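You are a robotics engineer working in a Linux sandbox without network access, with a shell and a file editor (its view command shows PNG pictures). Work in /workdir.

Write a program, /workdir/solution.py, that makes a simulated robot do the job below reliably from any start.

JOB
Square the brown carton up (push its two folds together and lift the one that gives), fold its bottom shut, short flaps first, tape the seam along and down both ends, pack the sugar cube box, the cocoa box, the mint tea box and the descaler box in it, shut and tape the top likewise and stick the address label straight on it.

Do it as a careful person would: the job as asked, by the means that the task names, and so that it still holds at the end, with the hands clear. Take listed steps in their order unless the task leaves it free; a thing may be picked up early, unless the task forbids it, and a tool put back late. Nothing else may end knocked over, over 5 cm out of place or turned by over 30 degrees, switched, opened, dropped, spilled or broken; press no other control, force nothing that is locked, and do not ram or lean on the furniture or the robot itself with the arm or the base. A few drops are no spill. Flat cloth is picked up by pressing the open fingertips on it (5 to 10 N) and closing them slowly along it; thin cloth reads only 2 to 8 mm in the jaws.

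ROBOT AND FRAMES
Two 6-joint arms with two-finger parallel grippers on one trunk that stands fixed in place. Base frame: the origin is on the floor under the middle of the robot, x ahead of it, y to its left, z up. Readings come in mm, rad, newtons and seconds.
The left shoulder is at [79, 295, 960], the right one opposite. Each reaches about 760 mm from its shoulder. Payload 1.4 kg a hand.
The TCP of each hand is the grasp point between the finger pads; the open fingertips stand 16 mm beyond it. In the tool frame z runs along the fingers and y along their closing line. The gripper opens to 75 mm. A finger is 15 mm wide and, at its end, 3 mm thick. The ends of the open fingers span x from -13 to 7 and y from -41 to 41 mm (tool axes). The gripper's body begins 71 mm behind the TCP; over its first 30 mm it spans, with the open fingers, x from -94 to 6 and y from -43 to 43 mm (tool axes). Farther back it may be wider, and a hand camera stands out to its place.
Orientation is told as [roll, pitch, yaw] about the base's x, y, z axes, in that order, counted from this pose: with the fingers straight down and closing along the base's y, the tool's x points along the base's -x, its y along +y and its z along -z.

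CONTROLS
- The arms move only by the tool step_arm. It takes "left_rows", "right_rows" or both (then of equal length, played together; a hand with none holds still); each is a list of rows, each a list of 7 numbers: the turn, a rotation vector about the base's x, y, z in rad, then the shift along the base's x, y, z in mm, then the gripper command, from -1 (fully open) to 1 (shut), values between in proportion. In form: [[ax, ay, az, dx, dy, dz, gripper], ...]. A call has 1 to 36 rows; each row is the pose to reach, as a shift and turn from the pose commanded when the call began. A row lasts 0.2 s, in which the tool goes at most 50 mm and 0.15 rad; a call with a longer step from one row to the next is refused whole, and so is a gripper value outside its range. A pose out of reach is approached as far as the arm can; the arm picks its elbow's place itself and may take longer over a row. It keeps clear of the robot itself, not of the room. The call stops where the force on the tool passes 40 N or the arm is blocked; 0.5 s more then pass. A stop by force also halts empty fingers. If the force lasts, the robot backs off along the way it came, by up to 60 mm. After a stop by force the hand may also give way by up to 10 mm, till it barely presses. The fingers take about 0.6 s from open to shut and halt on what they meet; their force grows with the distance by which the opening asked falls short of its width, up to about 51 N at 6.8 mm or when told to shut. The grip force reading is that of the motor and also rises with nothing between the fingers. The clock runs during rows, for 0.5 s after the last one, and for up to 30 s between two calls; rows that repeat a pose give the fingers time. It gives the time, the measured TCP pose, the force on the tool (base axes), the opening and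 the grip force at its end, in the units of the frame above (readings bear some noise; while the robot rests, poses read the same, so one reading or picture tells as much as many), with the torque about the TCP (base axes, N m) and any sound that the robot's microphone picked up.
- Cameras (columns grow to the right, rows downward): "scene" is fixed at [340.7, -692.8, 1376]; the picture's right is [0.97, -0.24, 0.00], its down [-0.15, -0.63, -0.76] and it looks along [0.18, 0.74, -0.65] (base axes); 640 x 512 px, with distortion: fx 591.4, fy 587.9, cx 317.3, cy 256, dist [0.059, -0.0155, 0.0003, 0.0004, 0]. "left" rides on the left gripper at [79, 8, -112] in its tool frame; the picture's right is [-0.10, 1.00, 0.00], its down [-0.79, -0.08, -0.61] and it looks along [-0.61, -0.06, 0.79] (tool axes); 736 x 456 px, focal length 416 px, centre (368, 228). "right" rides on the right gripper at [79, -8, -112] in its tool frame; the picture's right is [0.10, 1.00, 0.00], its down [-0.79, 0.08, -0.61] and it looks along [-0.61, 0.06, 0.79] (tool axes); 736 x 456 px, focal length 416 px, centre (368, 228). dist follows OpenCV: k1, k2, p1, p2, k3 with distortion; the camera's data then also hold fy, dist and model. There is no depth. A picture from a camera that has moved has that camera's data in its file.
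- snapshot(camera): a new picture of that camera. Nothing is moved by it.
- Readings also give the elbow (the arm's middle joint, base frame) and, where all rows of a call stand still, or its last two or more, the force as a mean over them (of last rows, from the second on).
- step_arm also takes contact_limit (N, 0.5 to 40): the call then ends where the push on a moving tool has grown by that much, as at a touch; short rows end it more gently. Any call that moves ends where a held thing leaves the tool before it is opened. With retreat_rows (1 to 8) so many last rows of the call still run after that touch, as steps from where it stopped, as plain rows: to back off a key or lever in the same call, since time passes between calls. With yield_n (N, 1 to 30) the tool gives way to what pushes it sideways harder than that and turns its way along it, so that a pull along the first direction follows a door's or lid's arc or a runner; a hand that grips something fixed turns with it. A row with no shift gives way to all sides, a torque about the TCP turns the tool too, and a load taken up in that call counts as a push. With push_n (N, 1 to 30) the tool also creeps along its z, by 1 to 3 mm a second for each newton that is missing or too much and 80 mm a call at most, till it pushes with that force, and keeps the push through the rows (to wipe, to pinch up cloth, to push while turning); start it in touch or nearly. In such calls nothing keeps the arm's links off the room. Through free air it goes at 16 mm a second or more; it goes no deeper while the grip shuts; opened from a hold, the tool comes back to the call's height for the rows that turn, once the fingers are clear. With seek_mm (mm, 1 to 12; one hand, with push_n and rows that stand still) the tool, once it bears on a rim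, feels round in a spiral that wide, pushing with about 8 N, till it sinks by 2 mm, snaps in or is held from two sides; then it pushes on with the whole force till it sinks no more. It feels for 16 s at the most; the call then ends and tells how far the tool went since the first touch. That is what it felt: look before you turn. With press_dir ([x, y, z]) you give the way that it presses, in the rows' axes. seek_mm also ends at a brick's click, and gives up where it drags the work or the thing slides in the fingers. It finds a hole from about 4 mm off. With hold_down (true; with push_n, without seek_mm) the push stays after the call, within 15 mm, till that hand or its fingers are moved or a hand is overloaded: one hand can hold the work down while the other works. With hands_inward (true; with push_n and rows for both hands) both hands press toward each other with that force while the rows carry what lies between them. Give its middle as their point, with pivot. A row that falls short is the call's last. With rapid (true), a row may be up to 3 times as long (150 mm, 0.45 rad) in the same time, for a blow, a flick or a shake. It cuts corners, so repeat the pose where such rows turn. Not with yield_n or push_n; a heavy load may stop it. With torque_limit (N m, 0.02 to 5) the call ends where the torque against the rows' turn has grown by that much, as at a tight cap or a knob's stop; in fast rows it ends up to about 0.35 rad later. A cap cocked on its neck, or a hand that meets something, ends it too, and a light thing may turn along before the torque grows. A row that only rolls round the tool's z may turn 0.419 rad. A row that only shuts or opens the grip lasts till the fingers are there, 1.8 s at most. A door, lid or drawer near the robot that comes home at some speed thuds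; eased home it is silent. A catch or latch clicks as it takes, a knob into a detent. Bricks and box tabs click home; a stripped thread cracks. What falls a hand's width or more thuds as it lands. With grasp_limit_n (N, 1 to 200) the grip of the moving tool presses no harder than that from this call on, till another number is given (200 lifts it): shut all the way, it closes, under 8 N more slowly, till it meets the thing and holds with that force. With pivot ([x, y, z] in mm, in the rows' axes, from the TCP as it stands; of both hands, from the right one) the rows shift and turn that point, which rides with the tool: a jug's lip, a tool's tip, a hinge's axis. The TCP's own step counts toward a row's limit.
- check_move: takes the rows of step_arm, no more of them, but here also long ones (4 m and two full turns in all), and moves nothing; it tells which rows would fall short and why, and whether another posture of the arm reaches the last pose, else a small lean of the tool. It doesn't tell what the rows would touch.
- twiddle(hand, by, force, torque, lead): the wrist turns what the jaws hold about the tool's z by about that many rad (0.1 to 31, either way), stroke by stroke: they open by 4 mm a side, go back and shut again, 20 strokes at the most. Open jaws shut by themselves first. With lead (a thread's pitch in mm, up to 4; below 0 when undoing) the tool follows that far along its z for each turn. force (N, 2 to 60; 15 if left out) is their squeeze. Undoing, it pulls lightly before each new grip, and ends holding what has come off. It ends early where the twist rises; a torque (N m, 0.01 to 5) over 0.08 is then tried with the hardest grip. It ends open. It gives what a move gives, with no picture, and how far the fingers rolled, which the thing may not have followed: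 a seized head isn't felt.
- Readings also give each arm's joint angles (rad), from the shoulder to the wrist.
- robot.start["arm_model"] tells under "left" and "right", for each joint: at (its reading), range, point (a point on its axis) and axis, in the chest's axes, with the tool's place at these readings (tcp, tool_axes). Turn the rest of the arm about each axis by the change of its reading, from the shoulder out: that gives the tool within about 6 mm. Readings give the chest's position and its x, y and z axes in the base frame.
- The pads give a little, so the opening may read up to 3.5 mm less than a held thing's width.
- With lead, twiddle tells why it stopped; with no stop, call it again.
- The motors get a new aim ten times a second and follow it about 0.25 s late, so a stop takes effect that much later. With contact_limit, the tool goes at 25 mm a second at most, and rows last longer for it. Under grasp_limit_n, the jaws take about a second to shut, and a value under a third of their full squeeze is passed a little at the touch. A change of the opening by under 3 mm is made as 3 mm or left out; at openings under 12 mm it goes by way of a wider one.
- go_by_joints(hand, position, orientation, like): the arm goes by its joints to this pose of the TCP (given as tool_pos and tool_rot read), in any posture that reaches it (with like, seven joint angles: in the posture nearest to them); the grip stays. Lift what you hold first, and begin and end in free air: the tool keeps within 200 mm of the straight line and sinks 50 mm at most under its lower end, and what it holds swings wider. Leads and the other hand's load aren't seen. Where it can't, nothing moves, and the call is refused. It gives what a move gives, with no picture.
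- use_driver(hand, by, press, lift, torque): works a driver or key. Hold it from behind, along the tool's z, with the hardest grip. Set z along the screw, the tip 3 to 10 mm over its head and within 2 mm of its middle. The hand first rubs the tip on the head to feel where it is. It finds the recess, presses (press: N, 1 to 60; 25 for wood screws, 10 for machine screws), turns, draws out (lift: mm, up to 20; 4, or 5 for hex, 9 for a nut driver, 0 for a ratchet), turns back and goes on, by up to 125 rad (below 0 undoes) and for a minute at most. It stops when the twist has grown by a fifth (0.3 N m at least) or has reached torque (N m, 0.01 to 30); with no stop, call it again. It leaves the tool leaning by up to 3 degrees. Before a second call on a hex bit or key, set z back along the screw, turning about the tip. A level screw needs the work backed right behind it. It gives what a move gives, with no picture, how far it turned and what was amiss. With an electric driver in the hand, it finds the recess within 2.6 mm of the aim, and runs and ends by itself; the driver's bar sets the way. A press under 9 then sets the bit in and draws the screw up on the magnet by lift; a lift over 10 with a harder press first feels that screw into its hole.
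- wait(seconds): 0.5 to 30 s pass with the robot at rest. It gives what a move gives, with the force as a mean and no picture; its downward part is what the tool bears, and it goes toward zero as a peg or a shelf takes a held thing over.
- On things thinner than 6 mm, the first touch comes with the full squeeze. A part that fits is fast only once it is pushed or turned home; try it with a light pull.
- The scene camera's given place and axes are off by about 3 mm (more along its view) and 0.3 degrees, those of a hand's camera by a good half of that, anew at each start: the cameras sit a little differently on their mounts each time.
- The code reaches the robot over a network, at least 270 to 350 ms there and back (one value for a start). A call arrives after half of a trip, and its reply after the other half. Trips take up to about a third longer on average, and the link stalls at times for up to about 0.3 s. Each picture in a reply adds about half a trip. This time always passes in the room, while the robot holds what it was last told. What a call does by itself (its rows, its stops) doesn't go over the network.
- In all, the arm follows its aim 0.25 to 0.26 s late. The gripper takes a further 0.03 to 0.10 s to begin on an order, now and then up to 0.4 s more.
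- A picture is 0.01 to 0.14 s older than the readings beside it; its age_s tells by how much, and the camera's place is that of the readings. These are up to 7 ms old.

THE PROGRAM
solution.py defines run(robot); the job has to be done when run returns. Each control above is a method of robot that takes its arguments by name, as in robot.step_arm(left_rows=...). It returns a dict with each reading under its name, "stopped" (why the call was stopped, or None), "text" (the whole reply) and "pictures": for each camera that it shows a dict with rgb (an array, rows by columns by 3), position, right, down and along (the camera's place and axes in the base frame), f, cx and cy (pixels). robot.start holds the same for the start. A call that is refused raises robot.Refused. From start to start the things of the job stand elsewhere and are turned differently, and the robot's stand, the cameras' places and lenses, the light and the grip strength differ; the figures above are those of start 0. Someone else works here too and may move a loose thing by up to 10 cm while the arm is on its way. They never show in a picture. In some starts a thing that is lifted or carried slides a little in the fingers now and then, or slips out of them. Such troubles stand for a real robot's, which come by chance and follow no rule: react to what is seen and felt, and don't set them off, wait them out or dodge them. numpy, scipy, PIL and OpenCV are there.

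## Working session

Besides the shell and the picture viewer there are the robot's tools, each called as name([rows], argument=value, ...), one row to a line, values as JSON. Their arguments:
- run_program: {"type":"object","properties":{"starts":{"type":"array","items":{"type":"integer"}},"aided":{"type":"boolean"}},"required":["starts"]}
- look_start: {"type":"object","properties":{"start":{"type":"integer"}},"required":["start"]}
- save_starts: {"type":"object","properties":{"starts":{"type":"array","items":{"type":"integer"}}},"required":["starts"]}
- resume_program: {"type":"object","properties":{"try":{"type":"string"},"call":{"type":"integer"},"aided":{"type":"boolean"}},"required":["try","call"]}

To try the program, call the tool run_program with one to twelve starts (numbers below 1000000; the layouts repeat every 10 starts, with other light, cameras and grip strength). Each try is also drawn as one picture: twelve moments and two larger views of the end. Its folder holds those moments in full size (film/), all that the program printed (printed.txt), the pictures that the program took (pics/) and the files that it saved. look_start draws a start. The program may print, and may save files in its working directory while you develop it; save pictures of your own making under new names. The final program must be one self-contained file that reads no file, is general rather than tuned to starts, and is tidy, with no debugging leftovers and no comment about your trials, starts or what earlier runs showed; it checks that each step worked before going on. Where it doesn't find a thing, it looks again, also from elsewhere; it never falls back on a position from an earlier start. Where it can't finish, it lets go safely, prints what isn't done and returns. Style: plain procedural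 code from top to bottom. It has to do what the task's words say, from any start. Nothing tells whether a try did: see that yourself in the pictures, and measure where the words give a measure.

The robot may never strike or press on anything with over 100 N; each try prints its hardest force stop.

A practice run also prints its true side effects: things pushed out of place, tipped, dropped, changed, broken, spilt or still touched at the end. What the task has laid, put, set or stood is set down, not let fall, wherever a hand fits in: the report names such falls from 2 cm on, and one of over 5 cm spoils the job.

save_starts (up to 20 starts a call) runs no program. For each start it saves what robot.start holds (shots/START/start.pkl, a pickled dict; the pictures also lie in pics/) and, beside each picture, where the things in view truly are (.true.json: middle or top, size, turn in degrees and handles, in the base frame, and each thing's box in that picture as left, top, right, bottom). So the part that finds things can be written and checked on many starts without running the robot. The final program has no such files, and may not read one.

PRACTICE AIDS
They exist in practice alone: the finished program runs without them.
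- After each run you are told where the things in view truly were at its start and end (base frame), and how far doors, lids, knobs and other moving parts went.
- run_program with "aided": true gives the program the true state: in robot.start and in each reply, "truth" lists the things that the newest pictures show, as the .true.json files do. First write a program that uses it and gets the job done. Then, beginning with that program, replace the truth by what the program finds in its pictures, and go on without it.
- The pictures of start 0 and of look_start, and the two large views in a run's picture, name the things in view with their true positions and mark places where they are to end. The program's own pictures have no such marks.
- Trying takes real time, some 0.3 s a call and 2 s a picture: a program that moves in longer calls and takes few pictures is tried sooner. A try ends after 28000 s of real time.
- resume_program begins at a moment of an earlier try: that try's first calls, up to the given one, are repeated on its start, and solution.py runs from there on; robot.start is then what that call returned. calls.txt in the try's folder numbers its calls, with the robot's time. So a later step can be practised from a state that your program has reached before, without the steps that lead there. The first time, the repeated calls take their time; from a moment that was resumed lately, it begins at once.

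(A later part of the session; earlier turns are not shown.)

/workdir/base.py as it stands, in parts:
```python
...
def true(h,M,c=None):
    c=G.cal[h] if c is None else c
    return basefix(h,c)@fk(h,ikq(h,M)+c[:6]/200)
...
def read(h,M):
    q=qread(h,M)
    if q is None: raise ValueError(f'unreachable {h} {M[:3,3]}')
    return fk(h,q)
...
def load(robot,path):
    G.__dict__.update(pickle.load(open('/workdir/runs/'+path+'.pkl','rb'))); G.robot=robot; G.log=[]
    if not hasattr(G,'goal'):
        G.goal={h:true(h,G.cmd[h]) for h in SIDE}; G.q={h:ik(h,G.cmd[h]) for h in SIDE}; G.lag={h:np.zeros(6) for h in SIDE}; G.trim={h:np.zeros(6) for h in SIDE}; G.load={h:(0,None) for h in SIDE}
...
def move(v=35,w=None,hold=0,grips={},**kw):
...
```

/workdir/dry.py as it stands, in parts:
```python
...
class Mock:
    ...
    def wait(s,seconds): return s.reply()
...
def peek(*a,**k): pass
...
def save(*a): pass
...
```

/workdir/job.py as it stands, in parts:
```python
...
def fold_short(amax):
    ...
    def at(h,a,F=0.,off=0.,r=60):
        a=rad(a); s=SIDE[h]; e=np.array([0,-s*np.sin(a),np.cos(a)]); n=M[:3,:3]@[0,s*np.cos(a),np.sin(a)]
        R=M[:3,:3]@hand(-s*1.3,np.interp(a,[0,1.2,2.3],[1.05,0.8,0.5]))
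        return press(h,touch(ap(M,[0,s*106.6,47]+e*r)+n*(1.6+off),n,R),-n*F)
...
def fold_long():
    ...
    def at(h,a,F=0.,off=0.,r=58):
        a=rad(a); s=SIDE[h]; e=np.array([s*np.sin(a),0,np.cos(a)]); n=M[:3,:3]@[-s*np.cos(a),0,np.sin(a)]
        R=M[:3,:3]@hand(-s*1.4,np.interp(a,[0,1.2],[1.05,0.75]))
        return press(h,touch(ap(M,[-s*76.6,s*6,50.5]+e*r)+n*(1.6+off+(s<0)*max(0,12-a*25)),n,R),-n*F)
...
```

```bash
cd /workdir; cat vis.py
```

```text
TH=3.2
CORN=np.array([(a,b,c) for a in(0,1) for b in(0,1) for c in(0,1)],float)
EDG=np.array([(i,j) for i in range(8) for j in range(i+1,8) if bin(i^j).count('1')==1])
def slab(o,a,b,c): return o+CORN@np.array([a,b,c])
def panels(skew,flaps=np.zeros(8)):
    """carton frame: origin mid of front wall's outer face, x along it (left fold at -x), y bottom->top, z inward.
    flaps: bottom front,right,back,left then top"""
    d=np.array([np.cos(skew),0,np.sin(skew)])*150
    c=[np.array([-105,0,TH]),np.array([105,0,TH])]; c+=[c[1]+d,c[0]+d]
    out=[]; fl=[[],[]]
    for i in range(4):
        a,b=c[i],c[(i+1)%4]; e=unit(b-a); n=np.array([e[2],0,-e[0]]); hh=47. if i%2 else 50.5
        out.append(slab(a-EY*hh,b-a,EY*2*hh,n*TH))
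        for k,s in enumerate((-1,1)):
            f=flaps[4*k+i]; v=EY*s*np.cos(f)-n*np.sin(f); m=n*np.cos(f)+EY*s*np.sin(f)
            fl[k].append(slab(a+e*3+EY*s*hh+n*TH/2-m*TH/2,b-a-6*e,v*76.3,m*TH))
    return np.array(out+fl[0]+fl[1])
def proj(p,X,C=None):
    Q=ap(inv(p['pose'] if C is None else C),X); z=np.maximum(Q[...,2],5); x=Q[...,0]/z; y=Q[...,1]/z
    if 'dist' in p:
        k1,k2,p1,p2,k3=p['dist']; r=np.minimum(x*x+y*y,1.5); g=1+r*(k1+r*(k2+r*k3))
        x,y=x*g+2*p1*x*y+p2*(r+2*x*x),y*g+p1*(r+2*y*y)+2*p2*x*y
    return np.stack([x*p['f']+p['cx']-PIXOFF,y*p.get('fy',p['f'])+p['cy']-PIXOFF],-1)
PIXOFF=0.5
def sample(img,u): 
    return cv2.remap(img,u[...,0].astype('f4').reshape(len(u),-1),u[...,1].astype('f4').reshape(len(u),-1),cv2.INTER_LINEAR,borderMode=cv2.BORDER_REPLICATE).reshape(u.shape[:-1]+img.shape[2:])
def brown(p):
    a=cv2.GaussianBlur(p['rgb'].astype('f4'),(0,0),0.7); return a[...,0]-a[...,2]
def outline(p,B,C=None,step=8.,valid=None):
    H,W=p['rgb'].shape[:2]; U=proj(p,B,C); m=np.zeros((2*H,2*W),'u1')
    for u in U: cv2.fillConvexPoly(m,cv2.convexHull(np.clip((u*2+0.5)*4,-1e5,1e5).astype('i4')),1,shift=2)
    idx=[]
    for k,b in enumerate(B):
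        for i,j in EDG:
            n=int(np.linalg.norm(b[i]-b[j])/step)
            idx+=[(k*8+i,k*8+j,(t+0.5)/n) for t in range(n)]
    idx=np.array(idx); I,J,t=idx[:,0].astype(int),idx[:,1].astype(int),idx[:,2:]
    V=B.reshape(-1,3); X=V[I]*(1-t)+V[J]*t; u=proj(p,X,C); d=proj(p,X+(V[J]-V[I])*0.01,C)-u
    n=np.c_[d[:,1],-d[:,0]]/np.maximum(np.linalg.norm(d,axis=1,keepdims=True),1e-9)
    def ins(o): q=np.round((u+n*o)*2+0.5).astype(int); return m[np.clip(q[:,1],0,2*H-1),np.clip(q[:,0],0,2*W-1)]>0
    a=ins(0.7)|ins(3)|ins(6); b=ins(-0.7)|ins(-3)|ins(-6); n[a]*=-1
    keep=(a!=b)&(u[:,0]>4)&(u[:,0]<W-5)&(u[:,1]>4)&(u[:,1]<H-5)
    if valid is not None: keep&=valid[np.clip(u[:,1].astype(int),0,H-1),np.clip(u[:,0].astype(int),0,W-1)]
    return I[keep],J[keep],t[keep],u[keep],n[keep]
def edges(F,u,n,rad,valid=None,thr=4):
    o=np.arange(-rad-1,rad+1.1,0.5); pr=sample(F,u[:,None]+n[:,None]*o[None,:,None])
    g=(pr[:,:-4]-pr[:,4:]); o=o[2:-2]
    k=np.clip((g*(1-0.3*abs(o)/rad)).argmax(1),1,len(o)-2); i=np.arange(len(u))
    a,b,c=g[i,k-1],g[i,k],g[i,k+1]; off=o[k]+0.25*np.clip((a-c)/np.minimum(a-2*b+c,-1e-6),-2,2)
    e=u+n*off[:,None]; ok=b>thr
    if valid is not None: ok&=valid[np.clip(e[:,1].astype(int),0,F.shape[0]-1),np.clip(e[:,0].astype(int),0,F.shape[1]-1)]
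    return e,ok
def draw(p,B,C=None,col=(0,255,0),img=None):
    img=p['rgb'].copy() if img is None else img
    for u in proj(p,B,C):
        for i,j in EDG: cv2.line(img,tuple((u[i]*4).astype(int).clip(-9999,9999).tolist()),tuple((u[j]*4).astype(int).clip(-9999,9999).tolist()),col,1,cv2.LINE_AA,2)
    return img

FINGER=np.array([(7,0,16),(-13,0,16),(7,3.5,16),(-13,3.5,16),(7,0,-71),(7,23,-62),(7,23,-71),(7,6,-8),(-62,0,-48),(-62,0,-71),(-62,23,-62),(-62,23,-71)],float)
def handparts(w):
    out=[]
    for s in(1,-1):
        f=FINGER*[1,s,1]+[0,s*w/2,0]; out.append(f)
        out.append(slab(np.array([-96,s*w/2,-72.]),EX*60,EY*s*24,EZ*22))
        out.append(slab(np.array([-36,s*(w/2+23),-80.]),EX*44,EY*-s*62,EZ*18))
    out.append(slab(np.array([-94,-43,-101.]),EX*100,EY*86,EZ*30))
    out.append(slab(np.array([-76,-32,-240.]),EX*64,EY*64,EZ*140))
    return out
def paint(m,p,X,C=None):
    if ap(inv(p['pose'] if C is None else C),X)[:,2].min()>15:
        cv2.fillConvexPoly(m,cv2.convexHull(np.clip(proj(p,X,C),-5e3,5e3).astype('i4')),1)
def fingerfree(p,grow=12):
    m=np.zeros(p['rgb'].shape[:2],'u1')
    for X in handparts(p['width'])[:-1]: paint(m,p,X,p['mount'])
    return cv2.dilate(m,np.ones((2*grow+1,2*grow+1),'u1'))==0
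def backproj(p,u,z):
    K=np.array([[p['f'],0,p['cx']-PIXOFF],[0,p.get('fy',p['f']),p['cy']-PIXOFF],[0,0,1]])
    x=cv2.undistortPoints(np.asarray(u,float).reshape(-1,1,2),K,np.array(p.get('dist',np.zeros(5)),float))[:,0]
    d=np.c_[x,np.ones(len(x))]@p['pose'][:3,:3].T; o=p['pose'][:3,3]
    return o+d*((z-o[2])/d[:,2])[:,None]
def topview(p,z,x0,x1,y0,y1,s=0.5):
    X,Y=np.meshgrid(np.arange(x0,x1,1/s),np.arange(y0,y1,1/s))
    u=proj(p,np.stack([X,Y,X*0+z],-1)).astype('f4')
    return cv2.remap(p['rgb'],u[...,0],u[...,1],cv2.INTER_LINEAR)
def iscard(rgb):
    a=cv2.GaussianBlur(rgb.astype('f4'),(0,0),1); R,Gr,B=a.transpose(2,0,1); s=R+Gr+B+1
    return ((R-B)/s>0.08)&((R-B)/s<0.29)&((Gr-B)/(R-B+1e-3)>0.33)&((Gr-B)/(R-B+1e-3)<0.75)&(R-B>10)
FLAT=panels(np.radians(2.2))
def fitpose(p,B,C,rads,valid=None):
    F=brown(p); V=B.reshape(-1,3); x=np.zeros(6)
    for rad in rads:
        I,J,t,u,n=outline(p,B,C@dT(x),valid=valid)
        if len(u)<20: return C,np.eye(6),0.
        e,ok=edges(F,u,n,rad,valid,6); X=V[I]*(1-t)+V[J]*t
        f=lambda x: np.r_[((proj(p,X,C@dT(x))-e)*n).sum(1)[ok],x*0.01*rad]
        s=least_squares(f,x,loss='cauchy',f_scale=rad/4); x=s.x
    return C@dT(x),s.jac.T@s.jac,(abs(f(x)[:-6])<1.2).sum()/len(u)
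def find_flat(p):
    m=cv2.morphologyEx(iscard(topview(p,760,150,800,-500,400)).astype('u1'),cv2.MORPH_CLOSE,np.ones((5,5),'u1'))
    m=cv2.morphologyEx(m,cv2.MORPH_OPEN,np.ones((15,15),'u1'))
    c=max(cv2.findContours(m,cv2.RETR_EXTERNAL,cv2.CHAIN_APPROX_NONE)[0],key=cv2.contourArea)
    (cx,cy),(a,b),ang=cv2.minAreaRect(c); yaw=np.radians(ang+(90 if b>a else 0)); yaw=yaw%np.pi-np.pi
    TC=T([150+2*cx,-500+2*cy,750],Rz(yaw))@T([-75,0,0]); x=np.zeros(3); F=brown(p)
    pose=lambda x: TC@T([x[0],x[1],0],Rz(x[2]/200))
    for rad in (12,6,3,2):
        I,J,t,u,n=outline(p,ap(pose(x),FLAT)); e,ok=edges(F,u,n,rad); V=FLAT.reshape(-1,3); X=V[I]*(1-t)+V[J]*t
        f=lambda x: ((proj(p,ap(pose(x),X))-e)*n).sum(1)[ok]
        x=least_squares(f,x,loss='cauchy',f_scale=rad/4).x
    return pose(x),(abs(f(x))<1.2).sum()/len(u)
HANDPTS=np.array([(0,40,16),(0,-40,16),(-94,60,-60),(-94,-60,-60),(100,0,-112),(-44,0,-240.)])
def okpose(h,q):
    P=ap(fk(h,q),HANDPTS)
    return P[:,2].min()>850 and P[:,0].max()<620 and P[:,0].min()>200 and (P[:,1]*SIDE[h]).min()>-250
PRIOR=np.r_[2.5,6,6,8,6,8, 10,5,4,1.5,3,1.5, 2,2,3,0.8,0.8,0.8]
def calib_views(h,TC,q0,n):
    rng=np.random.default_rng(1)
    P=ap(TC,[(u,w,5) for u,w in [(-105,-120),(-105,0),(-105,120),(75,125),(75,-125),(255,-125),(255,0),(255,125)]])
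    cand=[]
    for k in range(20000):
        q=rng.uniform(LIM[:,0]+0.15,LIM[:,1]-0.15); q[0]=rng.uniform(-0.3,1.3); q[2]=rng.uniform(0.6,2.6)
        q[3]=rng.uniform(1.9,3.5)-q[1]-q[2]
        if abs(q[3])>1.4 or not okpose(h,q): continue
        C=fk(h,q)@CAM[h]; X=ap(inv(C),P)
        if X[:,2].min()<80 or X[:,2].mean()>420: continue
        u=X[:,:2]/X[:,2:]*416+[368,228]
        vis=(u[:,0]>15)&(u[:,0]<720)&(u[:,1]>15)&((u[:,1]<160)|((u[:,1]<340)&(u[:,0]>275)&(u[:,0]<445))|((u[:,1]<270)&(abs(u[:,0]-368)>260)))
        if vis.sum()<5: continue
        J=[]
        for d in np.diag(PRIOR):
            E=inv(C)@basefix(h,d)@fk(h,q+d[:6]/200)@CAM[h]@dT(d[12:]); J.append(np.r_[ap(E,X.mean(0))-X.mean(0),lg(E[:3,:3])*100])
        cand.append((q,np.array(J)@np.array(J).T))
        if len(cand)>=80: break
    H=np.eye(18); pick=[]
    for k in range(n):
        i=max(range(len(cand)),key=lambda i:np.linalg.slogdet(H+cand[i][1])[1]); q,Hi=cand.pop(i); H=H+Hi; pick.append(q)
    out=[]
    while pick:
        q=pick.pop(int(np.argmin([abs(q-q0).max() for q in pick])))
        if all(okpose(h,q0+(q-q0)*t) for t in np.linspace(0.1,1,10)): out.append(q); q0=q
    return out
def adjust(obs,TC):
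    """obs: (picture, camera pose in carton frame, information)"""
    Ls=[np.linalg.cholesky(np.linalg.inv(np.linalg.inv(H)+np.diag([.5,.5,.5,1,1,1])*(0.02 if p['name']=='scene' else 0.3))).T for p,C,H in obs]
    def f(x):
        c={'left':x[:18],'right':x[18:36],'scene':x[36:42]}; A=inv(TC@T([x[42],x[43],0],Rz(x[44]/200))); r=[]
        for (p,C,H),L in zip(obs,Ls):
            E=inv(C)@A@campose(p,c[p['name']]); r.append(L@np.r_[E[:3,3],lg(E[:3,:3])*200]*0.6)
        return np.concatenate(r+[x[:18]/PRIOR,x[18:36]/PRIOR,x[36:42]/[3,3,6,1,1,1],x[42:]/30])
    s=least_squares(f,np.r_[G.cal['left'],G.cal['right'],G.scene,0,0,0],loss='soft_l1',f_scale=2,max_nfev=10); x=s.x
    G.cal={'left':x[:18],'right':x[18:36]}; G.scene=x[36:42]
    for h in SIDE: G.goal[h]=true(h,fk(h,G.q[h]))
    log('adjust rms',np.sqrt(np.mean(s.fun**2)).round(2),x[:18],x[18:36],x[36:])
    return TC@T([x[42],x[43],0],Rz(x[44]/200))
PARKQ=np.array([-0.9,0.0,1.7,1.2,1.57,0]); HOMEQ=np.array([0.3,0.2,1.5,1.2,1.57,0])
def park(*hs): jmove(**{h:true(h,fk(h,PARKQ)) for h in hs or SIDE})
def home(*hs): jmove(**{h:true(h,fk(h,HOMEQ)) for h in hs or SIDE})
def calibrate():
    park(); p=snap('scene'); TC,sc=find_flat(p); log('flat',TC[:3,3],np.degrees(lg(TC[:3,:3])),sc)
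    C,H,sc=fitpose(p,FLAT,inv(TC)@p['pose'],(3,2)); obs=[(p,C,H)]
    for h in ('right','left'):
        home(h); scs=[]
        for k,q in enumerate(calib_views(h,TC,HOMEQ,12)):
            jmove(quiet=True,**{h:true(h,fk(h,q))}); p=snap(h)
            C,H,sc=fitpose(p,FLAT,inv(TC)@p['pose'],(50,30,15,8,4,3),fingerfree(p)); scs.append(round(sc,2))
            if sc>0.75:
                obs.append((p,C,H))
                if k<3: TC=adjust(obs,TC)
        log(h,scs); TC=adjust(obs,TC)
        home(h); park(h)
    log('flat',TC[:3,3],np.degrees(lg(TC[:3,:3])))
    G.TC=TC
from scipy.spatial import ConvexHull
from functools import lru_cache
from scipy.sparse.csgraph import dijkstra
from scipy.spatial.distance import cdist
def handall(w):
    return handparts(w)+[slab(np.array([62,-24,-132.]),EX*36,EY*48,EZ*36),np.array([(x,y,z+dz) for x,z in((-12,-190),(70,-125)) for y in(-6,6) for dz in(-8,8)],float),slab(np.array([-84,-45,-290.]),EX*80,EY*90,EZ*90)]
@lru_cache(None)
def planes(w): return [np.unique(ConvexHull(X).equations.round(4),axis=0) for X in handall(w)]
def cloud(B,step=12.):
    out=[]
    for b in B:
        e=[b[4]-b[0],b[2]-b[0],b[1]-b[0]]; g=np.meshgrid(*[np.linspace(0,1,int(np.linalg.norm(v)/step)+2) if np.linalg.norm(v)>5 else [0.5] for v in e])
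        out.append(b[0]+np.stack([x.ravel() for x in g],1)@np.array(e))
    return np.concatenate(out)
def clearance(M,w,P,skip=0.):
    Q=ap(inv(M),P); Q=Q[(Q[:,2]<16-skip if skip else Q[:,2]<80)&(abs(Q[:,1])<140)]
    return min((Q@E[:,:3].T+E[:,3]).max(1).min() for E in planes(round(w))) if len(Q) else 99.
def lowest(M,w): return min(ap(M,X)[:,2].min() for X in handall(w)[1:3]+handall(w)[4:])
HANDBALLS=np.array([(-3,0,0,12),(-22,0,-42,36),(-44,0,-85,62),(-44,0,-150,38),(-44,0,-205,42),(80,0,-114,28),(30,0,-158,14)],float)
def balls(h,q,w):
    M,J=fk(h,q,True); B=HANDBALLS.copy(); B[:2,3]+=w/2
    links=[np.r_[a+(b-a)*t,r] for a,b,r,n in((J[0],J[1],38,4),(J[1],J[2],38,5),(J[2],J[3],42,1)) for t in np.linspace(0,1,n+1)[1:]]
    return np.r_[np.c_[ap(M,B[:,:3]),B[:,3]],links]
def apart(A,B): return (np.linalg.norm(A[:,None,:3]-B[None,:,:3],axis=2)-A[:,None,3]-B[None,:,3]).min()
def block(M,size): return ap(M,(CORN-0.5)*size)
def obstacles(*without):
    groups=[cloud([block(*t)]) for n,t in G.things.items() if n not in without]
    if 'carton' not in without: groups.append(cloud(ap(G.carton[0],panels(*G.carton[1:]))))
    return np.concatenate(groups),np.cumsum([0]+[len(g) for g in groups[:-1]])
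def free(h,q,w,obs,load=None):
    P,starts=obs; M=true(h,fk(h,q)); B=balls(h,q,w)[7:]; low=lowest(M,w)-750
    if load is not None:
        L=np.c_[ap(M,load[:,:3]),load[:,3]]; B=np.r_[B,L]; low=min(low,(L[:,2]-L[:,3]).min()-745)
    d=(cdist(P,B[:,:3])-B[:,3]).min(1); Q=ap(inv(M),P); near=np.flatnonzero((Q[:,2]<70)&(Q[:,2]>-340)&(abs(Q[:,1])<110)&(abs(Q[:,0])<150))
    for E in planes(round(w)): d[near]=np.minimum(d[near],(Q[near]@E[:,:3].T+E[:,3]).max(1))
    return np.r_[np.minimum.reduceat(d,starts),low]
def route(h,goal,w,obs,other):
    """joint angles to pass through, by a lazy search over lifted and backed-off postures"""
    def spare(q): return np.r_[free(h,q,w,obs,G.bulk[h]),apart(balls(h,q,w),other)]
    ends=[G.q[h],qread(h,goal)]; given=[spare(q) for q in ends]; nodes=list(ends); rng=np.random.default_rng(0)
    for M in (aim(h),goal):
        inward=unit(np.r_[[60,300*SIDE[h]]-M[:2,3],0])
        for back,up,near in ((40,0,0),(90,0,0),(0,50,0),(0,110,0),(0,180,0),(50,60,0),(80,130,0),(0,80,60),(0,160,80)):
            N=shift(M,-M[:3,2]*back+EZ*up+inward*near)
            if room(h,N)>0.05: nodes.append(qread(h,N))
    while len(nodes)<60:
        N=T(rng.uniform([250,-80,930],[520,420,1130])*[1,SIDE[h],1],hand(rng.uniform(-1.2,0.4)*SIDE[h],rng.uniform(0,1.2),rng.uniform(-1.2,1.2)))
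        if room(h,N)>0.1: nodes.append(qread(h,N))
    nodes=np.array(nodes); dist=abs(nodes[:,None]-nodes[None]).max(2)+0.05
    def lack(i,j):
        worst=0.
        for t in np.linspace(0,1,int(dist[i,j]/0.04)+2)[1:]:
            q=nodes[i]+(nodes[j]-nodes[i])*t
            need=np.minimum(28,np.min([s+50*abs(q-e).max() for s,e in zip(given,ends)],0))-3
            worst=max(worst,(need-spare(q)).max())
            if worst>25: break
        return worst
    known={}; cost=dist.copy()
    while True:
        before=dijkstra(cost,indices=1,return_predecessors=True)[1]; way=[0]
        while way[-1]!=1: way.append(before[way[-1]])
        new=[e for e in zip(way,way[1:]) if e not in known]
        if not new: return nodes[way],max(known[e] for e in zip(way,way[1:]))
        i,j=new[0]; known[i,j]=known[j,i]=lack(i,j); cost[i,j]=cost[j,i]=dist[i,j]+known[i,j]
def travel(grips={},without=(),**goals):
    obs=obstacles(*without)
    for h,M in goals.items():
        assert room(h,M)>0,(h,qread(h,M))
        o='left' if h=='right' else 'right'; w=max(width(h),(1-grips.get(h,1))*37.5)
        way,lack=route(h,M,w,obs,balls(o,G.q[o],width(o))); path=[]; log('travel',h,len(way)-2,'lack %.0f'%lack)
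        for a,b in zip(way,way[1:]):
            n=2
            while True:
                Q=[true(h,fk(h,a+(b-a)*i/n)) for i in range(n+1)]
                if max(nsteps(x,y,42,0.13) for x,y in zip(Q,Q[1:]))==1: break
                n+=1+n//6
            path+=Q[1:]+Q[-1:]
        play({h:path},grips,True)
G.things={}; G.bulk={h:None for h in SIDE}
```

```bash
cd /workdir; cat aid.py job.py exp.py; cat dry.py; cat mk.sh last.sh pics.sh
```

```text
NAMES=['front','right','back','left']
def truth_carton(prev=None):
    t={k.replace('brown carton','').strip():v for k,v in G.truth.items() if k.startswith('brown carton')}
    C,skew,fl=prev or G.carton; fl=fl.copy()
    for n in ('left wall','right wall'):
        if n in t: skew=rad(t[n]['now'])
    if 'back wall' in t: skew=np.pi-rad(t['back wall']['now'])
    keys=['','right wall','back wall','left wall']+[f'{n} {e} flap' for e in('bottom','top') for n in NAMES]
    for i,k in enumerate(keys[4:]):
        if k in t: fl[i]=rad(t[k]['now'])
    P=panels(skew,fl).mean(1); idx=[i for i,k in enumerate(keys) if k in t]
    A=P[idx]; B=np.array([t[keys[i]]['centre'] for i in idx])
    R,_=Rot.align_vectors(B-B.mean(0),A-A.mean(0)); C=T(B.mean(0)-R.apply(A.mean(0)),R.as_matrix())
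    return (C,skew,fl),len(idx),abs(ap(C,A)-B).max()
def report(tag=''):
    (C,skew,fl),n,e=truth_carton(); mid=ap(C,[75*np.cos(skew),0,TH+75*np.sin(skew)])
    log('   TRUE',tag,'mid',mid,'u',C[:3,0]*100,'w',C[:3,1]*100,'skew %.0f'%np.degrees(skew),'flaps',np.degrees(fl).round(),n,round(e,1))
    return C,skew,fl
def peek(tag='',cam='scene'):
    snap(cam); G.carton=report(tag); tell('leaflet','gun','feeder'); note(G.truth.values())
def note(ts):
    for t in ts:
        n=t['name']
        if not n.startswith('brown carton') or 'leaflet' in n:
            if 'size' in t and 'centre' in t and 'leaflet' not in n: G.things[n]=(T(t['centre'],Rz(rad(t.get('yaw',0)))),np.array(t['size'],float))
def hand(az,tilt,roll=0.): return Rz(az)@Ry(-tilt)@Rz(roll)@R0
def yawof(v): return np.arctan2(v[1],v[0])
def choose(h,make,options,need=0.12):
    best=None
    for o in options:
        Ms=make(o); m=min(room(h,M) for M in Ms)
        if m>=need: return Ms
        if best is None or m>best[0]: best=(m,Ms)
    log('LOW MARGIN',h,best[0]); return best[1]
def open_folds(goal):
    C=G.carton[0]; lean={}
    def finger(h,C,u,z,tilt,F=(0,0)):
        s=SIDE[h]; edge=np.array([-3,-s*3.3,16])
        M=tip(ap(C,[u,0,z]),C[:3,:3]@Rz(np.pi/2)@Rx(-s*tilt)@Ry(-lean[h])@R0,edge)
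        return press(h,M,C[:3,0]*F[0]*s-EZ*F[1],edge)
    def edge(h): return ap(inv(C),tipof(h,np.array([-3,-3.3*SIDE[h],16])))[::2]
    def span(): return np.linalg.norm(edge('left')-edge('right'))
    def leanfor(h,*pts):
        for lean[h] in np.arange(0,0.9,0.05):
            if min(room(h,finger(h,*p)) for p in pts)>0.15: break
        return lean[h]
    late=leanfor('right',(goal,130,150,0,(5,3)),(goal,200,150,0))
    leanfor('left',(C,-118,2,.3),(C,-118,90,.3),(goal,-107,2,.35),(goal,-135,60,.4)); early=leanfor('right',(C,268,3,.25),(C,268,90,.25))
    travel(left=finger('left',C,-115,90,.3),right=finger('right',C,265,90,.25),grips={'left':1,'right':1})
    move(left=finger('left',C,-115,14,.3),right=finger('right',C,265,14,.25),v=15); settle('left','right')
    zl=2+10*lean['left']
    move(left=finger('left',C,-112,zl,.3,(0,3)),right=finger('right',C,262,2+10*lean['right'],.25,(0,3)),v=4)
    floor=edge('right')[1]; log('table',edge('left'),edge('right'))
    zr=floor+6
    move(right=finger('right',C,262,zr,.25),v=4); settle('right',tol=0.7,n=4)
    def both(F,lift=0): return dict(left=finger('left',C,-105,zl,.3,(F,3)),right=finger('right',C,255-lift*lift/500,zr+lift,.25,(F,F*lift/360)))
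    move(**both(5),v=6); log('touch',edge('left'),edge('right'),span())
    move(**both(20),v=12,hold=1); before=span(); log('pushed',edge('left'),edge('right'),span())
    move(**both(20,20),v=5,hold=1); log('lift',edge('left'),edge('right'),span())
    move(**both(20,42),v=5,hold=1); log('lift',edge('left'),edge('right'),span())
    def arc(deg,F,t,tilt,low):
        lean['right']=early+(late-early)*t; a=rad(deg); D=interp(C,goal,t); p=np.array([107+150*np.cos(a),1+150*np.sin(a)-low]); d=unit(p+[105,0])
        return dict(left=finger('left',D,-105,zl,.3+0.1*t,(F*d[0]+2*(0<t),0)),right=finger('right',D,*p,tilt,F*d))
    for w in ((25,10,0,.2,0),(35,7,0,.1,0),(45,6,.3,0,2),(55,6,1,0,5),(70,5,1,0,10),(84,5,1,0,14)):
        move(**arc(*w),v=10,quiet=True); C0=C; C=interp(C,goal,w[2]); log(w[0],edge('left'),edge('right'),force('left'),force('right')); C=C0
    peek('held'); way=[arc(*w) for w in ((65,2,1,0,10),(50,1,1,0,8),(38,0,1,0,6),(32,0,1,0,3))]; U=goal[:3,0]
    move(**{h:[w[h] for w in way] for h in SIDE},v=12)
    move(left=[shift(aim('left'),-U*15+EZ*3),shift(aim('left'),-U*25+EZ*150)],right=[shift(aim('right'),U*15+EZ*5),shift(aim('right'),U*15+EZ*90)],v=15)
def overbend(amax):
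    C,skew,_=G.carton; U=C[:3,0]; W=C[:3,1]; az=yawof(W)
    L=[tip(ap(C,p),hand(az-0.3,0.85,-np.pi/2)) for p in((30,-165,55),(30,-135,14),(30,-112,8),(30,-112,3))]
    def arc(t):
        R=Rz(az)@Rx(0.1)@Ry(-t)@R0; out=[]
        for a in np.r_[skew-0.25,np.linspace(skew,amax,10)]:
            lip=np.clip(np.pi/2-a,0,0.3)/0.3; n=np.array([np.sin(a),0,-np.cos(a)]); e=np.array([np.cos(a),0,np.sin(a)])
            p=np.array([105,-15,TH])+(e*150+[6,0,-20])*lip+(e*128+n*6)*(1-lip)
            out.append((tip(ap(C,p),R),C[:3,:3]@-n*np.clip((a-skew)*5,0,4)))
        return out
    t=next(t for t in np.arange(0.1,0.9,0.05) if min(room('right',M) for M,F in arc(t))>0.12); A=arc(t)
    first=shift(A[1][0],U*20)
    travel(left=L[0],right=shift(first,EZ*60),grips={'left':1,'right':1}); move(left=L[1],right=first,v=12); settle('left')
    move(left=L[2:],v=6); move(left=press('left',L[3],-EZ*9),v=12,hold=2); log('pin',ap(inv(C),tipof('left')))
    way=[press('right',M,F) for M,F in A[1:]]
    move(right=way[:5],v=10,hold=1); peek('mid')
    move(right=way[5:],v=10,hold=2); peek('held'); wait(20); peek('held'); log('push',ap(inv(C),tipof('right')),ap(inv(C),tipof('left')))
    back=[M for M,F in A[:3:-1]]
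    move(right=back+[shift(back[-1],U*20+EZ*60)],v=12)
    move(left=[L[2],L[1],L[0]],v=12)

def middle():
    """frame at the carton's middle: x away from the robot, y to the left along the long walls, z up; and its half sizes along x and z"""
    C,skew,fl=G.carton; y=-C[:3,0]*np.sign(-C[1,0]); y[2]=0; y=unit(y)
    return T(ap(C,[75*np.cos(skew),0,TH+75*np.sin(skew)]),np.c_[np.cross(y,EZ),y,EZ])
def tumble(place,high,low,grab,F,w=36):
    M=middle(); N=T([place[0],place[1],750+high],Ry(np.pi/2))
    def held(h,M,t,out=0.,F=0.):
        s=SIDE[h]; a=psi+t*np.pi/2; beta=np.arcsin(min(np.sin(rad(24)),0.215/max(-np.cos(a),0.01)))
        R=M[:3,:3]@Ry(psi-np.pi)@Rx(-s*(np.pi/2-beta))@Rz(s*np.pi/2)@R0
        P=tip(ap(M,[grab[0],s*(108+out),grab[1]]),R,np.array([7,0,16.]))
        return press(h,P,-M[:3,1]*s*F) if F else P
    def carried(t):
        A=interp(M,N,t); a=t*np.pi/2
        A[2,3]=750+low*np.cos(a)+high*np.sin(a)+24; return A,t
    way=[(shift(M,EZ*24),0)]+[carried(t) for t in np.linspace(0.05,1,20)]+[(shift(N,-EZ*2),1)]; best=-9
    for psi in rad([80,85,90,95,100,105,110]):
        m=min(room(h,P) for h in SIDE for P in [held(h,*A,0,F) for A in way[::2]+way[-2:]]+[held(h,M,0,20),held(h,M,0),held(h,N,1,12)])
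        if m>best: best,keep=m,psi
    psi=keep; log('tumble',np.degrees(keep),best)
    travel(**{h:held(h,M,0,20) for h in SIDE},grips={h:gap(w) for h in SIDE})
    move(**{h:held(h,M,0,8) for h in SIDE},v=15); settle('left','right')
    move(**{h:held(h,M,0,0) for h in SIDE},v=4); move(**{h:held(h,M,0,0,F) for h in SIDE},v=8,hold=2); peek('clamped')
    for part in (way[:8],way[8:15],way[15:-1]):
        move(**{h:[held(h,*A,0,F) for A in part] for h in SIDE},v=10); peek()
    move(**{h:held(h,*way[-1],0,F) for h in SIDE},v=4,hold=2); peek('down')
    move(**{h:[held(h,*way[-1]),held(h,N,1,12),shift(held(h,N,1,15),EZ*20)] for h in SIDE},v=8)
def touch(p,n,R,w=0.):
    """hand pose whose fingertips, centred on p, just reach the plane through p with the outward normal n"""
    m=R.T@n
    return tip(p+n*(abs(m[0])*10+abs(m[1])*(w/2+3.3)),R)
def fold_short(amax):
    M=middle()
    def at(h,a,F=0.,off=0.,r=60):
        a=rad(a); s=SIDE[h]; e=np.array([0,-s*np.sin(a),np.cos(a)]); n=M[:3,:3]@[0,s*np.cos(a),np.sin(a)]
        R=M[:3,:3]@hand(-s*1.3,np.interp(a,[0,1.2,2.3],[1.05,0.8,0.5]))
        return press(h,touch(ap(M,[0,s*106.6,47]+e*r)+n*(1.6+off),n,R),-n*F)
    if G.carton[2][1]<0.5:
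        travel(**{h:at(h,0,0,25) for h in SIDE},grips={h:1 for h in SIDE})
        move(**{h:at(h,0,0,8) for h in SIDE},v=12); settle('left','right')
        move(**{h:[at(h,a,min(4,a/10)) for a in range(0,61,10)] for h in SIDE},v=10)
    move(**{h:[at(h,a,4) for a in np.linspace(70,amax,7)] for h in SIDE},v=10,hold=6); peek('held')
    move(**{h:[at(h,amax-20,2),at(h,amax-42),at(h,amax-42,0,30),shift(at(h,80,0,40),[0,SIDE[h]*30,50])] for h in SIDE},v=10); peek('rest')
def fold_long():
    M=middle()
    def at(h,a,F=0.,off=0.,r=58):
        a=rad(a); s=SIDE[h]; e=np.array([s*np.sin(a),0,np.cos(a)]); n=M[:3,:3]@[-s*np.cos(a),0,np.sin(a)]
        R=M[:3,:3]@hand(-s*1.4,np.interp(a,[0,1.2],[1.05,0.75]))
        return press(h,touch(ap(M,[-s*76.6,s*6,50.5]+e*r)+n*(1.6+off+(s<0)*max(0,12-a*25)),n,R),-n*F)
    travel(**{h:at(h,0,0,18) for h in SIDE},grips={h:1 for h in SIDE})
    move(**{h:at(h,0,0,6) for h in SIDE},v=12); settle('left','right')
    for A in (range(0,31,10),range(40,61,10),range(70,91,10)):
        move(**{h:[at(h,a,min(5.5,a/7.5)) for a in A] for h in SIDE},v=8,hold=2); peek('held')
    move(**{h:[at(h,70,2.5),at(h,48),shift(at(h,48,0,20),[0,SIDE[h]*30,40])] for h in SIDE},v=10); peek('rest')
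GUNBALLS=np.array([(0,0,0,30),(-50,15,0,38),(-105,59,0,62),(-180,32,0,22),(-230,32,0,22),(-280,32,0,22)],float)
NATURAL=T([-196.5,32.5,-7],Ry(-rad(35))@R0); FLIPPED=T([-190,32.5,-7],R0@Rz(np.pi))
def gunpose():
    M,_=G.things['red tape gun']; return M@T([141.5,-51,0])
def take_gun(GP):
    M=gunpose()@GP
    travel(right=shift(M,EZ*70),grips={'right':gap(50)}); move(right=shift(M,EZ*12),v=15); settle('right'); move(right=M,v=5); settle('right')
    grip('right',1,5); G.GP=GP; G.load['right']=(4.5,ap(inv(GP),[-125,50,0])); G.bulk['right']=np.c_[ap(inv(GP),GUNBALLS[:,:3]),GUNBALLS[:,3]]
    move(right=shift(M,EZ*25),v=8); G.things.pop('red tape gun')
def lay_gun(P):
    M=P@G.GP; move(right=shift(M,EZ*25),v=12); settle('right'); move(right=shift(M,EZ*3),v=5)
    G.load['right']=(0,None); G.bulk['right']=None; move(right=M,v=4,hold=2); grip('right',gap(50),4); move(right=shift(M,EZ*70),v=15)
    G.things['red tape gun']=(P@T([-141.5,51,0]),np.array([307,125,58.]))
def run(robot):
    load(robot,'041_start2/st_short'); peek()
    fold_short(128); fold_long(); save('long')
    P=gunpose(); take_gun(NATURAL); lay_gun(P@T([-105.5,59,0],Rz(rad(58)))@T([105.5,-59,0])); log(G.things['red tape gun'][0][:3,3]); peek(); say('gun')
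    take_gun(FLIPPED); snap('scene'); say('gun'); log(ap(here('right')@inv(G.GP),[-141.5,51,0])); save('gun')
import os,sys,re
os.makedirs('/workdir/tmp/dry',exist_ok=True); src=open('/workdir/solution.py').read(); os.chdir('/workdir/tmp/dry')
exec(src)
class Mock:
    def __init__(s): s.start={}; s.P=None
    def reply(s):
        r={'text':'clock','stopped':None,'clock':0}
        for h in SIDE:
            M=s.P[h]; r.update({h+'_tool_pos':M[:3,3].copy(),h+'_tool_rot':rpy(M[:3,:3]),h+'_wrist_force':[0,0,0],h+'_gripper_width':(1-G.grip[h])*37.5,h+'_grasp_force':0})
        return r
    def step_arm(s,left_rows=None,right_rows=None,**k):
        s.P=dict(G.cmd)
        for h,rows in (('left',left_rows),('right',right_rows)):
            if rows:
                for x in rows:
                    s.P[h]=T(G.cmd[h][:3,3]+x[3:6],rv(x[:3])@G.cmd[h][:3,:3]); m=margin(h,s.P[h])
                    if m<s.worst[0]: s.worst=(m,h,G.n,ik(h,s.P[h]))
        return s.reply()
    def wait(s,seconds): return s.reply()
    def go_by_joints(s,hand,position,orientation): s.P[hand]=T(position,Rof(orientation)); return s.reply()
def peek(*a,**k): pass
def snap(*a,**k): pass
def save(*a): pass
def settle(*a,**k): pass
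m=Mock(); m.worst=(9,)
run(m); print('dry ok, calls',G.n,'worst',m.worst); os.system('grep MARGIN dbg.txt | head -5')
cat base.py vis.py aid.py job.py exp.py > solution.py
D=$(ls -dt runs/*/ | head -1); echo $D; cut -c1-${1:-260} $D/dbg.txt
D=$(ls -dt runs/*/ | head -1); python3 mont.py tmp/m.png ${1:-3} ${2:-0.8} $D/pics/*.png
```

View /workdir/start0/pics/000_scene.png

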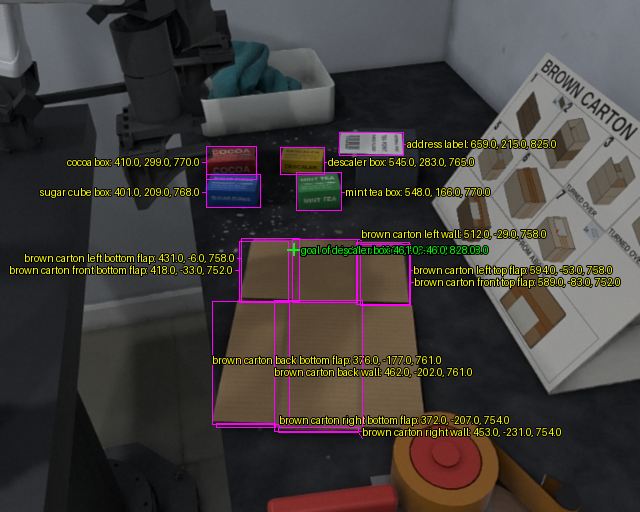

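```bash
cd /workdir; sh last.sh; ls runs | tail -5; ls runs/043_start2 runs/043_start2/pics; cat shots/0/pics/*scene*.true.json | python3 -c "
import json,sys
for t in json.load(sys.stdin): print({k:v for k,v in t.items() if k!='box'})" | cut -c1-420
```

```text
runs/043_start2/
   TRUE  mid [426.8 -25.  876.4] u [  -1.2 -100.     0. ] w [  -0.1   -0.  -100. ] skew 91 flaps [ 0. 61.  0. 59.  2. -0. -0. -0.] 11 0.8
#130 t=312.3 L [425.2  42.9 909.8] e=[  8.7 -15.3  18.4] r=[-3.8 -3.  -1.3] F=[-3.7  0.7  1.8] w=0.0/42.1; R [422.3 -91.1 907.5] e=[ 7.5 15.2 14.8] r=[ 3.7 -2.9  1.3] F=[-2.8  0.5  2.1] w=0.0/42.0; 
   TRUE held mid [428.5 -25.  876.4] u [  -1.3 -100.     0. ] w [  -0.   -0. -100.] skew 91 flaps [  0. 127.   0. 124.   1.  -0.   2.  -0.] 12 0.8
#132 t=317.6 L [ 424.2   73.6 1041.2] e=[0.1 0.3 1.2] r=[ 0.2 -0.3  0.1] F=[-4.5  0.3 -4.6] w=0.0/41.6; R [ 420.9 -123.  1039.9] e=[-1.5  0.2 -0.1] r=[-0.2 -0.1  0. ] F=[-4.7 -0.1 -4.7] w=0.0/41.6; 
   TRUE rest mid [428.5 -24.9 876.3] u [  -1.3 -100.     0. ] w [  -0.   -0. -100.] skew 91 flaps [ 0. 72.  0. 70.  1. -0.  2. -0.] 10 0.9
travel left 1 lack 0
travel right 1 lack 0
#136 t=324.3 L [336.9  -2.1 991.6] e=[-1.   0.4  1.4] r=[-0.1 -0.2 -0.2] F=[-5.2  1.8 -2.2] w=0.0/41.4; R [526.  -46.9 987.6] e=[ 0.1  0.5 -2.5] r=[ 0.1  0.2 -0. ] F=[9.8 0.8 1.6] w=0.0/41.4; 
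   settled 2 ('left', array([0.7, 0.6, 0.5])) ('right', array([0.1, 0.8, 2.1]))
#140 t=331.2 L [358.7  -1.7 989.5] e=[-30.9  -4.9   5.4] r=[-1.8  6.  -3.4] F=[-11.1   4.2   1.6] w=0.0/41.3; R [497.3 -56.9 994.2] e=[ 40.5 -11.1  21.6] r=[  0.1 -10.7  -2.2] F=[ 8.  -2.5  1.8] w=0.0/41.3; 
   TRUE held mid [426.4 -30.9 876.4] u [-12.5 -99.2  -0.1] w [   0.1    0.  -100. ] skew 90 flaps [ 8. 72.  8. 70.  1. -0.  1. -0.] 12 0.8
#142 t=334.3 L [360.9  -2.1 985.1] e=[-42.9 -10.3  31.9] r=[-5.   7.2 -4.1] F=[-14.3   8.6   9.1] w=0.0/41.6; R [499.1 -58.9 992.8] e=[69.2 -6.1 47.3] r=[  2.4 -18.9  -2.5] F=[13.3 -1.9  7.1] w=0.0/41.4; 
   TRUE held mid [428.9 -31.5 876.3] u [-13.5 -99.1   0.1] w [  -0.1   -0.1 -100. ] skew 90 flaps [ 8. 72.  8. 71. -1. -0.  2. -0.] 10 0.7
#144 t=337.2 L [368.4  -8.2 970.9] e=[-27.1 -17.8  53.4] r=[-7.1  2.8 -2.8] F=[-8.8  4.3 19.5] w=0.0/41.0; R [514.1 -60.5 991.5] e=[81.6 -4.  73.3] r=[  3.4 -23.2  -2.7] F=[11.5 -2.6 10.2] w=0.0/41.3; 
   TRUE held mid [442.2 -33.2 875.1] u [-13.7 -99.1   0.1] w [  -0.4   -0.1 -100. ] skew 90 flaps [  9.  72.   8.  71. -10.  -0.  12.  -0.] 11 0.6
#146 t=341.5 L [ 373.3   23.5 1038. ] e=[-0.5 -2.   2.7] r=[-0.5  0.1 -0.4] F=[ 0.3 -0.2 -1.5] w=0.0/41.9; R [ 478.4  -75.8 1039.8] e=[-1.1 -0.4  3.4] r=[-0.2 -0.2 -0.5] F=[-10.8  -0.7  -5.1] w=0.0/41.6; 
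   TRUE rest mid [428.1 -38.  876.2] u [-56.3 -82.6  -0.1] w [  -0.1    0.1 -100. ] skew 89 flaps [ 1. 71.  0. 70. -0. -0.  1. -0.] 10 0.6
travel right 1 lack 0
#149 t=349.1 R [ 424.4 -350.   786.8] e=[ 0.4 -0.5  2.8] r=[-0.1 -0.4 -0.2] F=[-0.1 -0.5  3.1] w=49.8/0.0; 
   settled 1 ('right', array([ 0.2,  0.3, -1.1]))
#151 t=351.7 R [ 422.9 -348.9  771.3] e=[-1.1  0.6 -0.7] r=[0.1 0.1 0. ] F=[ 0.1 -2.1  2.8] w=49.8/0.1; 
   settled 0 ('right', array([-1.1,  0.6, -0.7]))
#152 t=353.9 R [ 422.9 -348.9  771.2] e=[-1.1  0.6 -0.8] r=[-0.   0.1  0.1] F=[-0.5 -0.2  2.4] w=21.9/54.1; 
#153 t=355.8 R [ 423.3 -349.   796. ] e=[-0.7  0.5 -1. ] r=[-0.1  0.1  0.2] F=[ 0.  -0.3 -7.3] w=21.9/54.2; 
#154 t=360.1 R [ 488.8 -413.8  799.4] e=[-0.5  0.4  2.4] r=[ 0.3 -0.  -0.1] F=[-8.5  4.5 -3.3] w=21.9/53.8; 
   settled 2 ('right', array([ 0.6, -1.1, -0.6]))
#157 t=364.3 R [ 488.4 -413.6  774.8] e=[-0.9  0.6 -0.2] r=[-0.2 -0.2  0. ] F=[-4.2  2.  -2.1] w=21.9/54.2; 
#158 t=365.8 R [ 487.4 -414.5  772.7] e=[-1.9 -0.3  0.7] r=[-0.2  0.1  0.1] F=[-1.8  1.2  3.9] w=21.9/54.0; 
#159 t=367.6 R [ 487.4 -414.1  772.5] e=[-1.9  0.1  0.5] r=[-0.3  0.1  0.1] F=[-1.   0.5  2.2] w=49.8/0.1; 
#160 t=369.4 R [ 487.3 -414.5  835.6] e=[-2.  -0.3 -6.4] r=[-0.   1.   0.1] F=[-1.4  0.2 -2.2] w=49.8/0.1; 
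[ 502.7 -357.8  779. ]
   TRUE  mid [428.2 -38.  876.2] u [-56.3 -82.6  -0.2] w [  -0.     0.2 -100. ] skew 89 flaps [ 1. 71.  0. 70. -0. -0.  1. -0.] 9 0.8
   TRUE red tape gun=[503.0, -356.0, 779.0],y58.0,t0
travel right 1 lack 0
#163 t=379.6 R [ 492.9 -405.2  783.1] e=[-0.1  1.7 -0.9] r=[-0.   0.1  0.2] F=[ 3.4 -1.2  1.4] w=49.8/0.1; 
   settled 2 ('right', array([-0.4, -0.8,  0.3]))
#167 t=384.7 R [ 494.2 -408.2  775.3] e=[ 1.3 -1.3  3.3] r=[-0.2 -0.2  0. ] F=[ 0.8 -0.5  1.3] w=49.8/0.1; 
   settled 1 ('right', array([-0.5, -0.1, -0.3]))
#169 t=387.9 R [ 492.1 -407.1  771.7] e=[-0.9 -0.1 -0.3] r=[-0.2 -0.1  0.1] F=[0.6 0.2 2.2] w=21.9/53.8; 
#170 t=389.6 R [ 491.8 -406.   793. ] e=[-1.2  1.  -4. ] r=[0.3 0.5 0.2] F=[ 1.4 -0.7 -6.8] w=21.9/54.0; 
   TRUE red tape gun=[504.0, -356.0, 799.0],y59.0,t1
[ 501.8 -355.   800.2]
039_start2
040_start2
041_start2
042_start2
043_start2
runs/043_start2:
calls.txt
dbg.txt
film
film.png
pics
printed.txt
solution.py
st_gun.pkl
st_long.pkl

runs/043_start2/pics:
170_scene.json
170_scene.png
171_scene.json
171_scene.png
173_scene.json
173_scene.png
175_scene.json
175_scene.png
183_scene.json
183_scene.png
185_scene.json
185_scene.png
187_scene.json
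187_scene.png
189_scene.json
189_scene.png
204_scene.json
204_scene.png
215_scene.json
215_scene.pngTraceback (most recent call last):
  File "<string>", line 3, in <module>
    for t in json.load(sys.stdin): print({k:v for k,v in t.items() if k!='box'})
                                                         ^^^^^^^
AttributeError: 'str' object has no attribute 'items'
```

```bash
cd /workdir; python3 -c "
import json,glob
d=json.load(open(glob.glob('shots/0/pics/*scene*.true.json')[0]))
print(d.keys())
for k,v in d.items():
  if isinstance(v,list):
    for t in v: print({k:v for k,v in t.items() if k!='box'})
  else: print(k,v)
" | cut -c1-420; ls tmp | head -80
```

```text
dict_keys(['time_s', 'things'])
time_s 0.0
{'name': 'brown carton', 'centre': [504.0, -58.0, 752.0], 'size': [210.0, 101.0, 4.0], 'yaw': -106.0, 'tilt': 0, 'foot_top_z': [750.0, 753.0]}
{'name': 'sugar cube box', 'centre': [401.0, 209.0, 768.0], 'size': [88.0, 52.0, 36.0], 'yaw': -18.0, 'tilt': 0, 'foot_top_z': [750.0, 786.0]}
{'name': 'brown carton inside', 'top': [461.0, -46.0, 828.0], 'size': [198.0, 138.0], 'yaw': -106.0}
{'name': 'cocoa box', 'centre': [410.0, 299.0, 770.0], 'size': [90.0, 50.0, 40.0], 'yaw': -9.0, 'tilt': 0, 'foot_top_z': [750.0, 790.0]}
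{'name': 'mint tea box', 'centre': [548.0, 166.0, 770.0], 'size': [75.0, 54.0, 40.0], 'yaw': -7.0, 'tilt': 0, 'foot_top_z': [750.0, 790.0]}
{'name': 'descaler box', 'centre': [545.0, 283.0, 765.0], 'size': [80.0, 46.0, 30.0], 'yaw': -19.0, 'tilt': 0, 'foot_top_z': [750.0, 780.0]}
{'name': 'address label', 'centre': [659.0, 215.0, 825.0], 'size': [76.0, 114.0, 0.0], 'yaw': -108.0, 'tilt': 0, 'foot_top_z': [824.0, 826.0]}
{'name': 'brown carton front bottom flap', 'centre': [418.0, -33.0, 752.0], 'handles': [[399.0, 8.0, 752.0]], 'moves': 'turns', 'axis': [0.28, 0.96, 0.0], 'pivot': [455.0, -44.0, 752.0], 'now': 0.0, 'shut_open': [90.0, 0.0]}
{'name': 'brown carton left bottom flap', 'centre': [431.0, -6.0, 758.0], 'handles': [[395.0, -20.0, 759.0]], 'moves': 'turns', 'axis': [-0.28, -0.96, 0.03], 'pivot': [467.0, -16.0, 758.0], 'now': 0.0, 'shut_open': [90.0, 0.0]}
{'name': 'brown carton back bottom flap', 'centre': [376.0, -177.0, 761.0], 'handles': [[338.0, -202.0, 761.0]], 'moves': 'turns', 'axis': [-0.28, -0.96, 0.0], 'pivot': [413.0, -188.0, 761.0], 'now': 0.0, 'shut_open': [90.0, 0.0]}
{'name': 'brown carton right bottom flap', 'centre': [372.0, -207.0, 754.0], 'handles': [[350.0, -176.0, 754.0]], 'moves': 'turns', 'axis': [0.28, 0.96, -0.03], 'pivot': [408.0, -218.0, 754.0], 'now': -0.0, 'shut_open': [90.0, 0.0]}
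{'name': 'brown carton left wall', 'centre': [512.0, -29.0, 758.0], 'moves': 'turns', 'axis': [-0.96, 0.28, 0.0], 'pivot': [491.0, -101.0, 759.0], 'now': 2.0, 'shut_open': [90.0, 0.0]}
{'name': 'brown carton back wall', 'centre': [462.0, -202.0, 761.0], 'moves': 'turns', 'axis': [-0.96, 0.28, 0.0], 'pivot': [432.0, -303.0, 759.0], 'now': 178.0, 'shut_open': [90.0, 0.0]}
{'name': 'brown carton right wall', 'centre': [453.0, -231.0, 754.0], 'moves': 'turns', 'axis': [-0.96, 0.28, 0.0], 'pivot': [474.0, -159.0, 753.0], 'now': 2.0, 'shut_open': [90.0, 0.0]}
{'name': 'brown carton left top flap', 'centre': [594.0, -53.0, 758.0], 'handles': [[622.0, -62.0, 758.0]], 'moves': 'turns', 'axis': [0.28, 0.96, -0.03], 'pivot': [557.0, -43.0, 758.0], 'now': 0.0, 'shut_open': [90.0, 0.0]}
{'name': 'brown carton front top flap', 'centre': [589.0, -83.0, 752.0], 'handles': [[618.0, -92.0, 752.0]], 'moves': 'turns', 'axis': [-0.28, -0.96, 0.0], 'pivot': [552.0, -73.0, 752.0], 'now': 0.0, 'shut_open': [90.0, 0.0]}
cal1.pkl
dry
job_old1.py
layouts.pkl
m.png
m2.png
mask_left.png
mask_right.png
scenes0.png
scenes1.png
scenes2.png
```

```bash
cd /workdir; python3 - <<'E'
s=open('job.py').read()
s=s.replace("v=10,hold=6); peek('held')\n    move(**{h:[at(h,amax-20,2)","v=10,hold=6); wait(25); peek('held')\n    move(**{h:[at(h,amax-20,2)")
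s=s.replace("[-s*76.6,s*6,50.5]","[-s*76.6,0,50.5]")
open('job.py','w').write(s)
E
cat > exp.py <<'E'
def run(robot):
    load(robot,'041_start2/st_short'); peek()
    fold_short(134); save('short'); fold_long(); save('long')
E
sh mk.sh; python3 dry.py
```

```text
dry ok, calls 138 worst (0.3930711980104624, 'right', 137, array([ 0.3,  0.5,  1. ,  1.1,  0.8, -0.9]))
```

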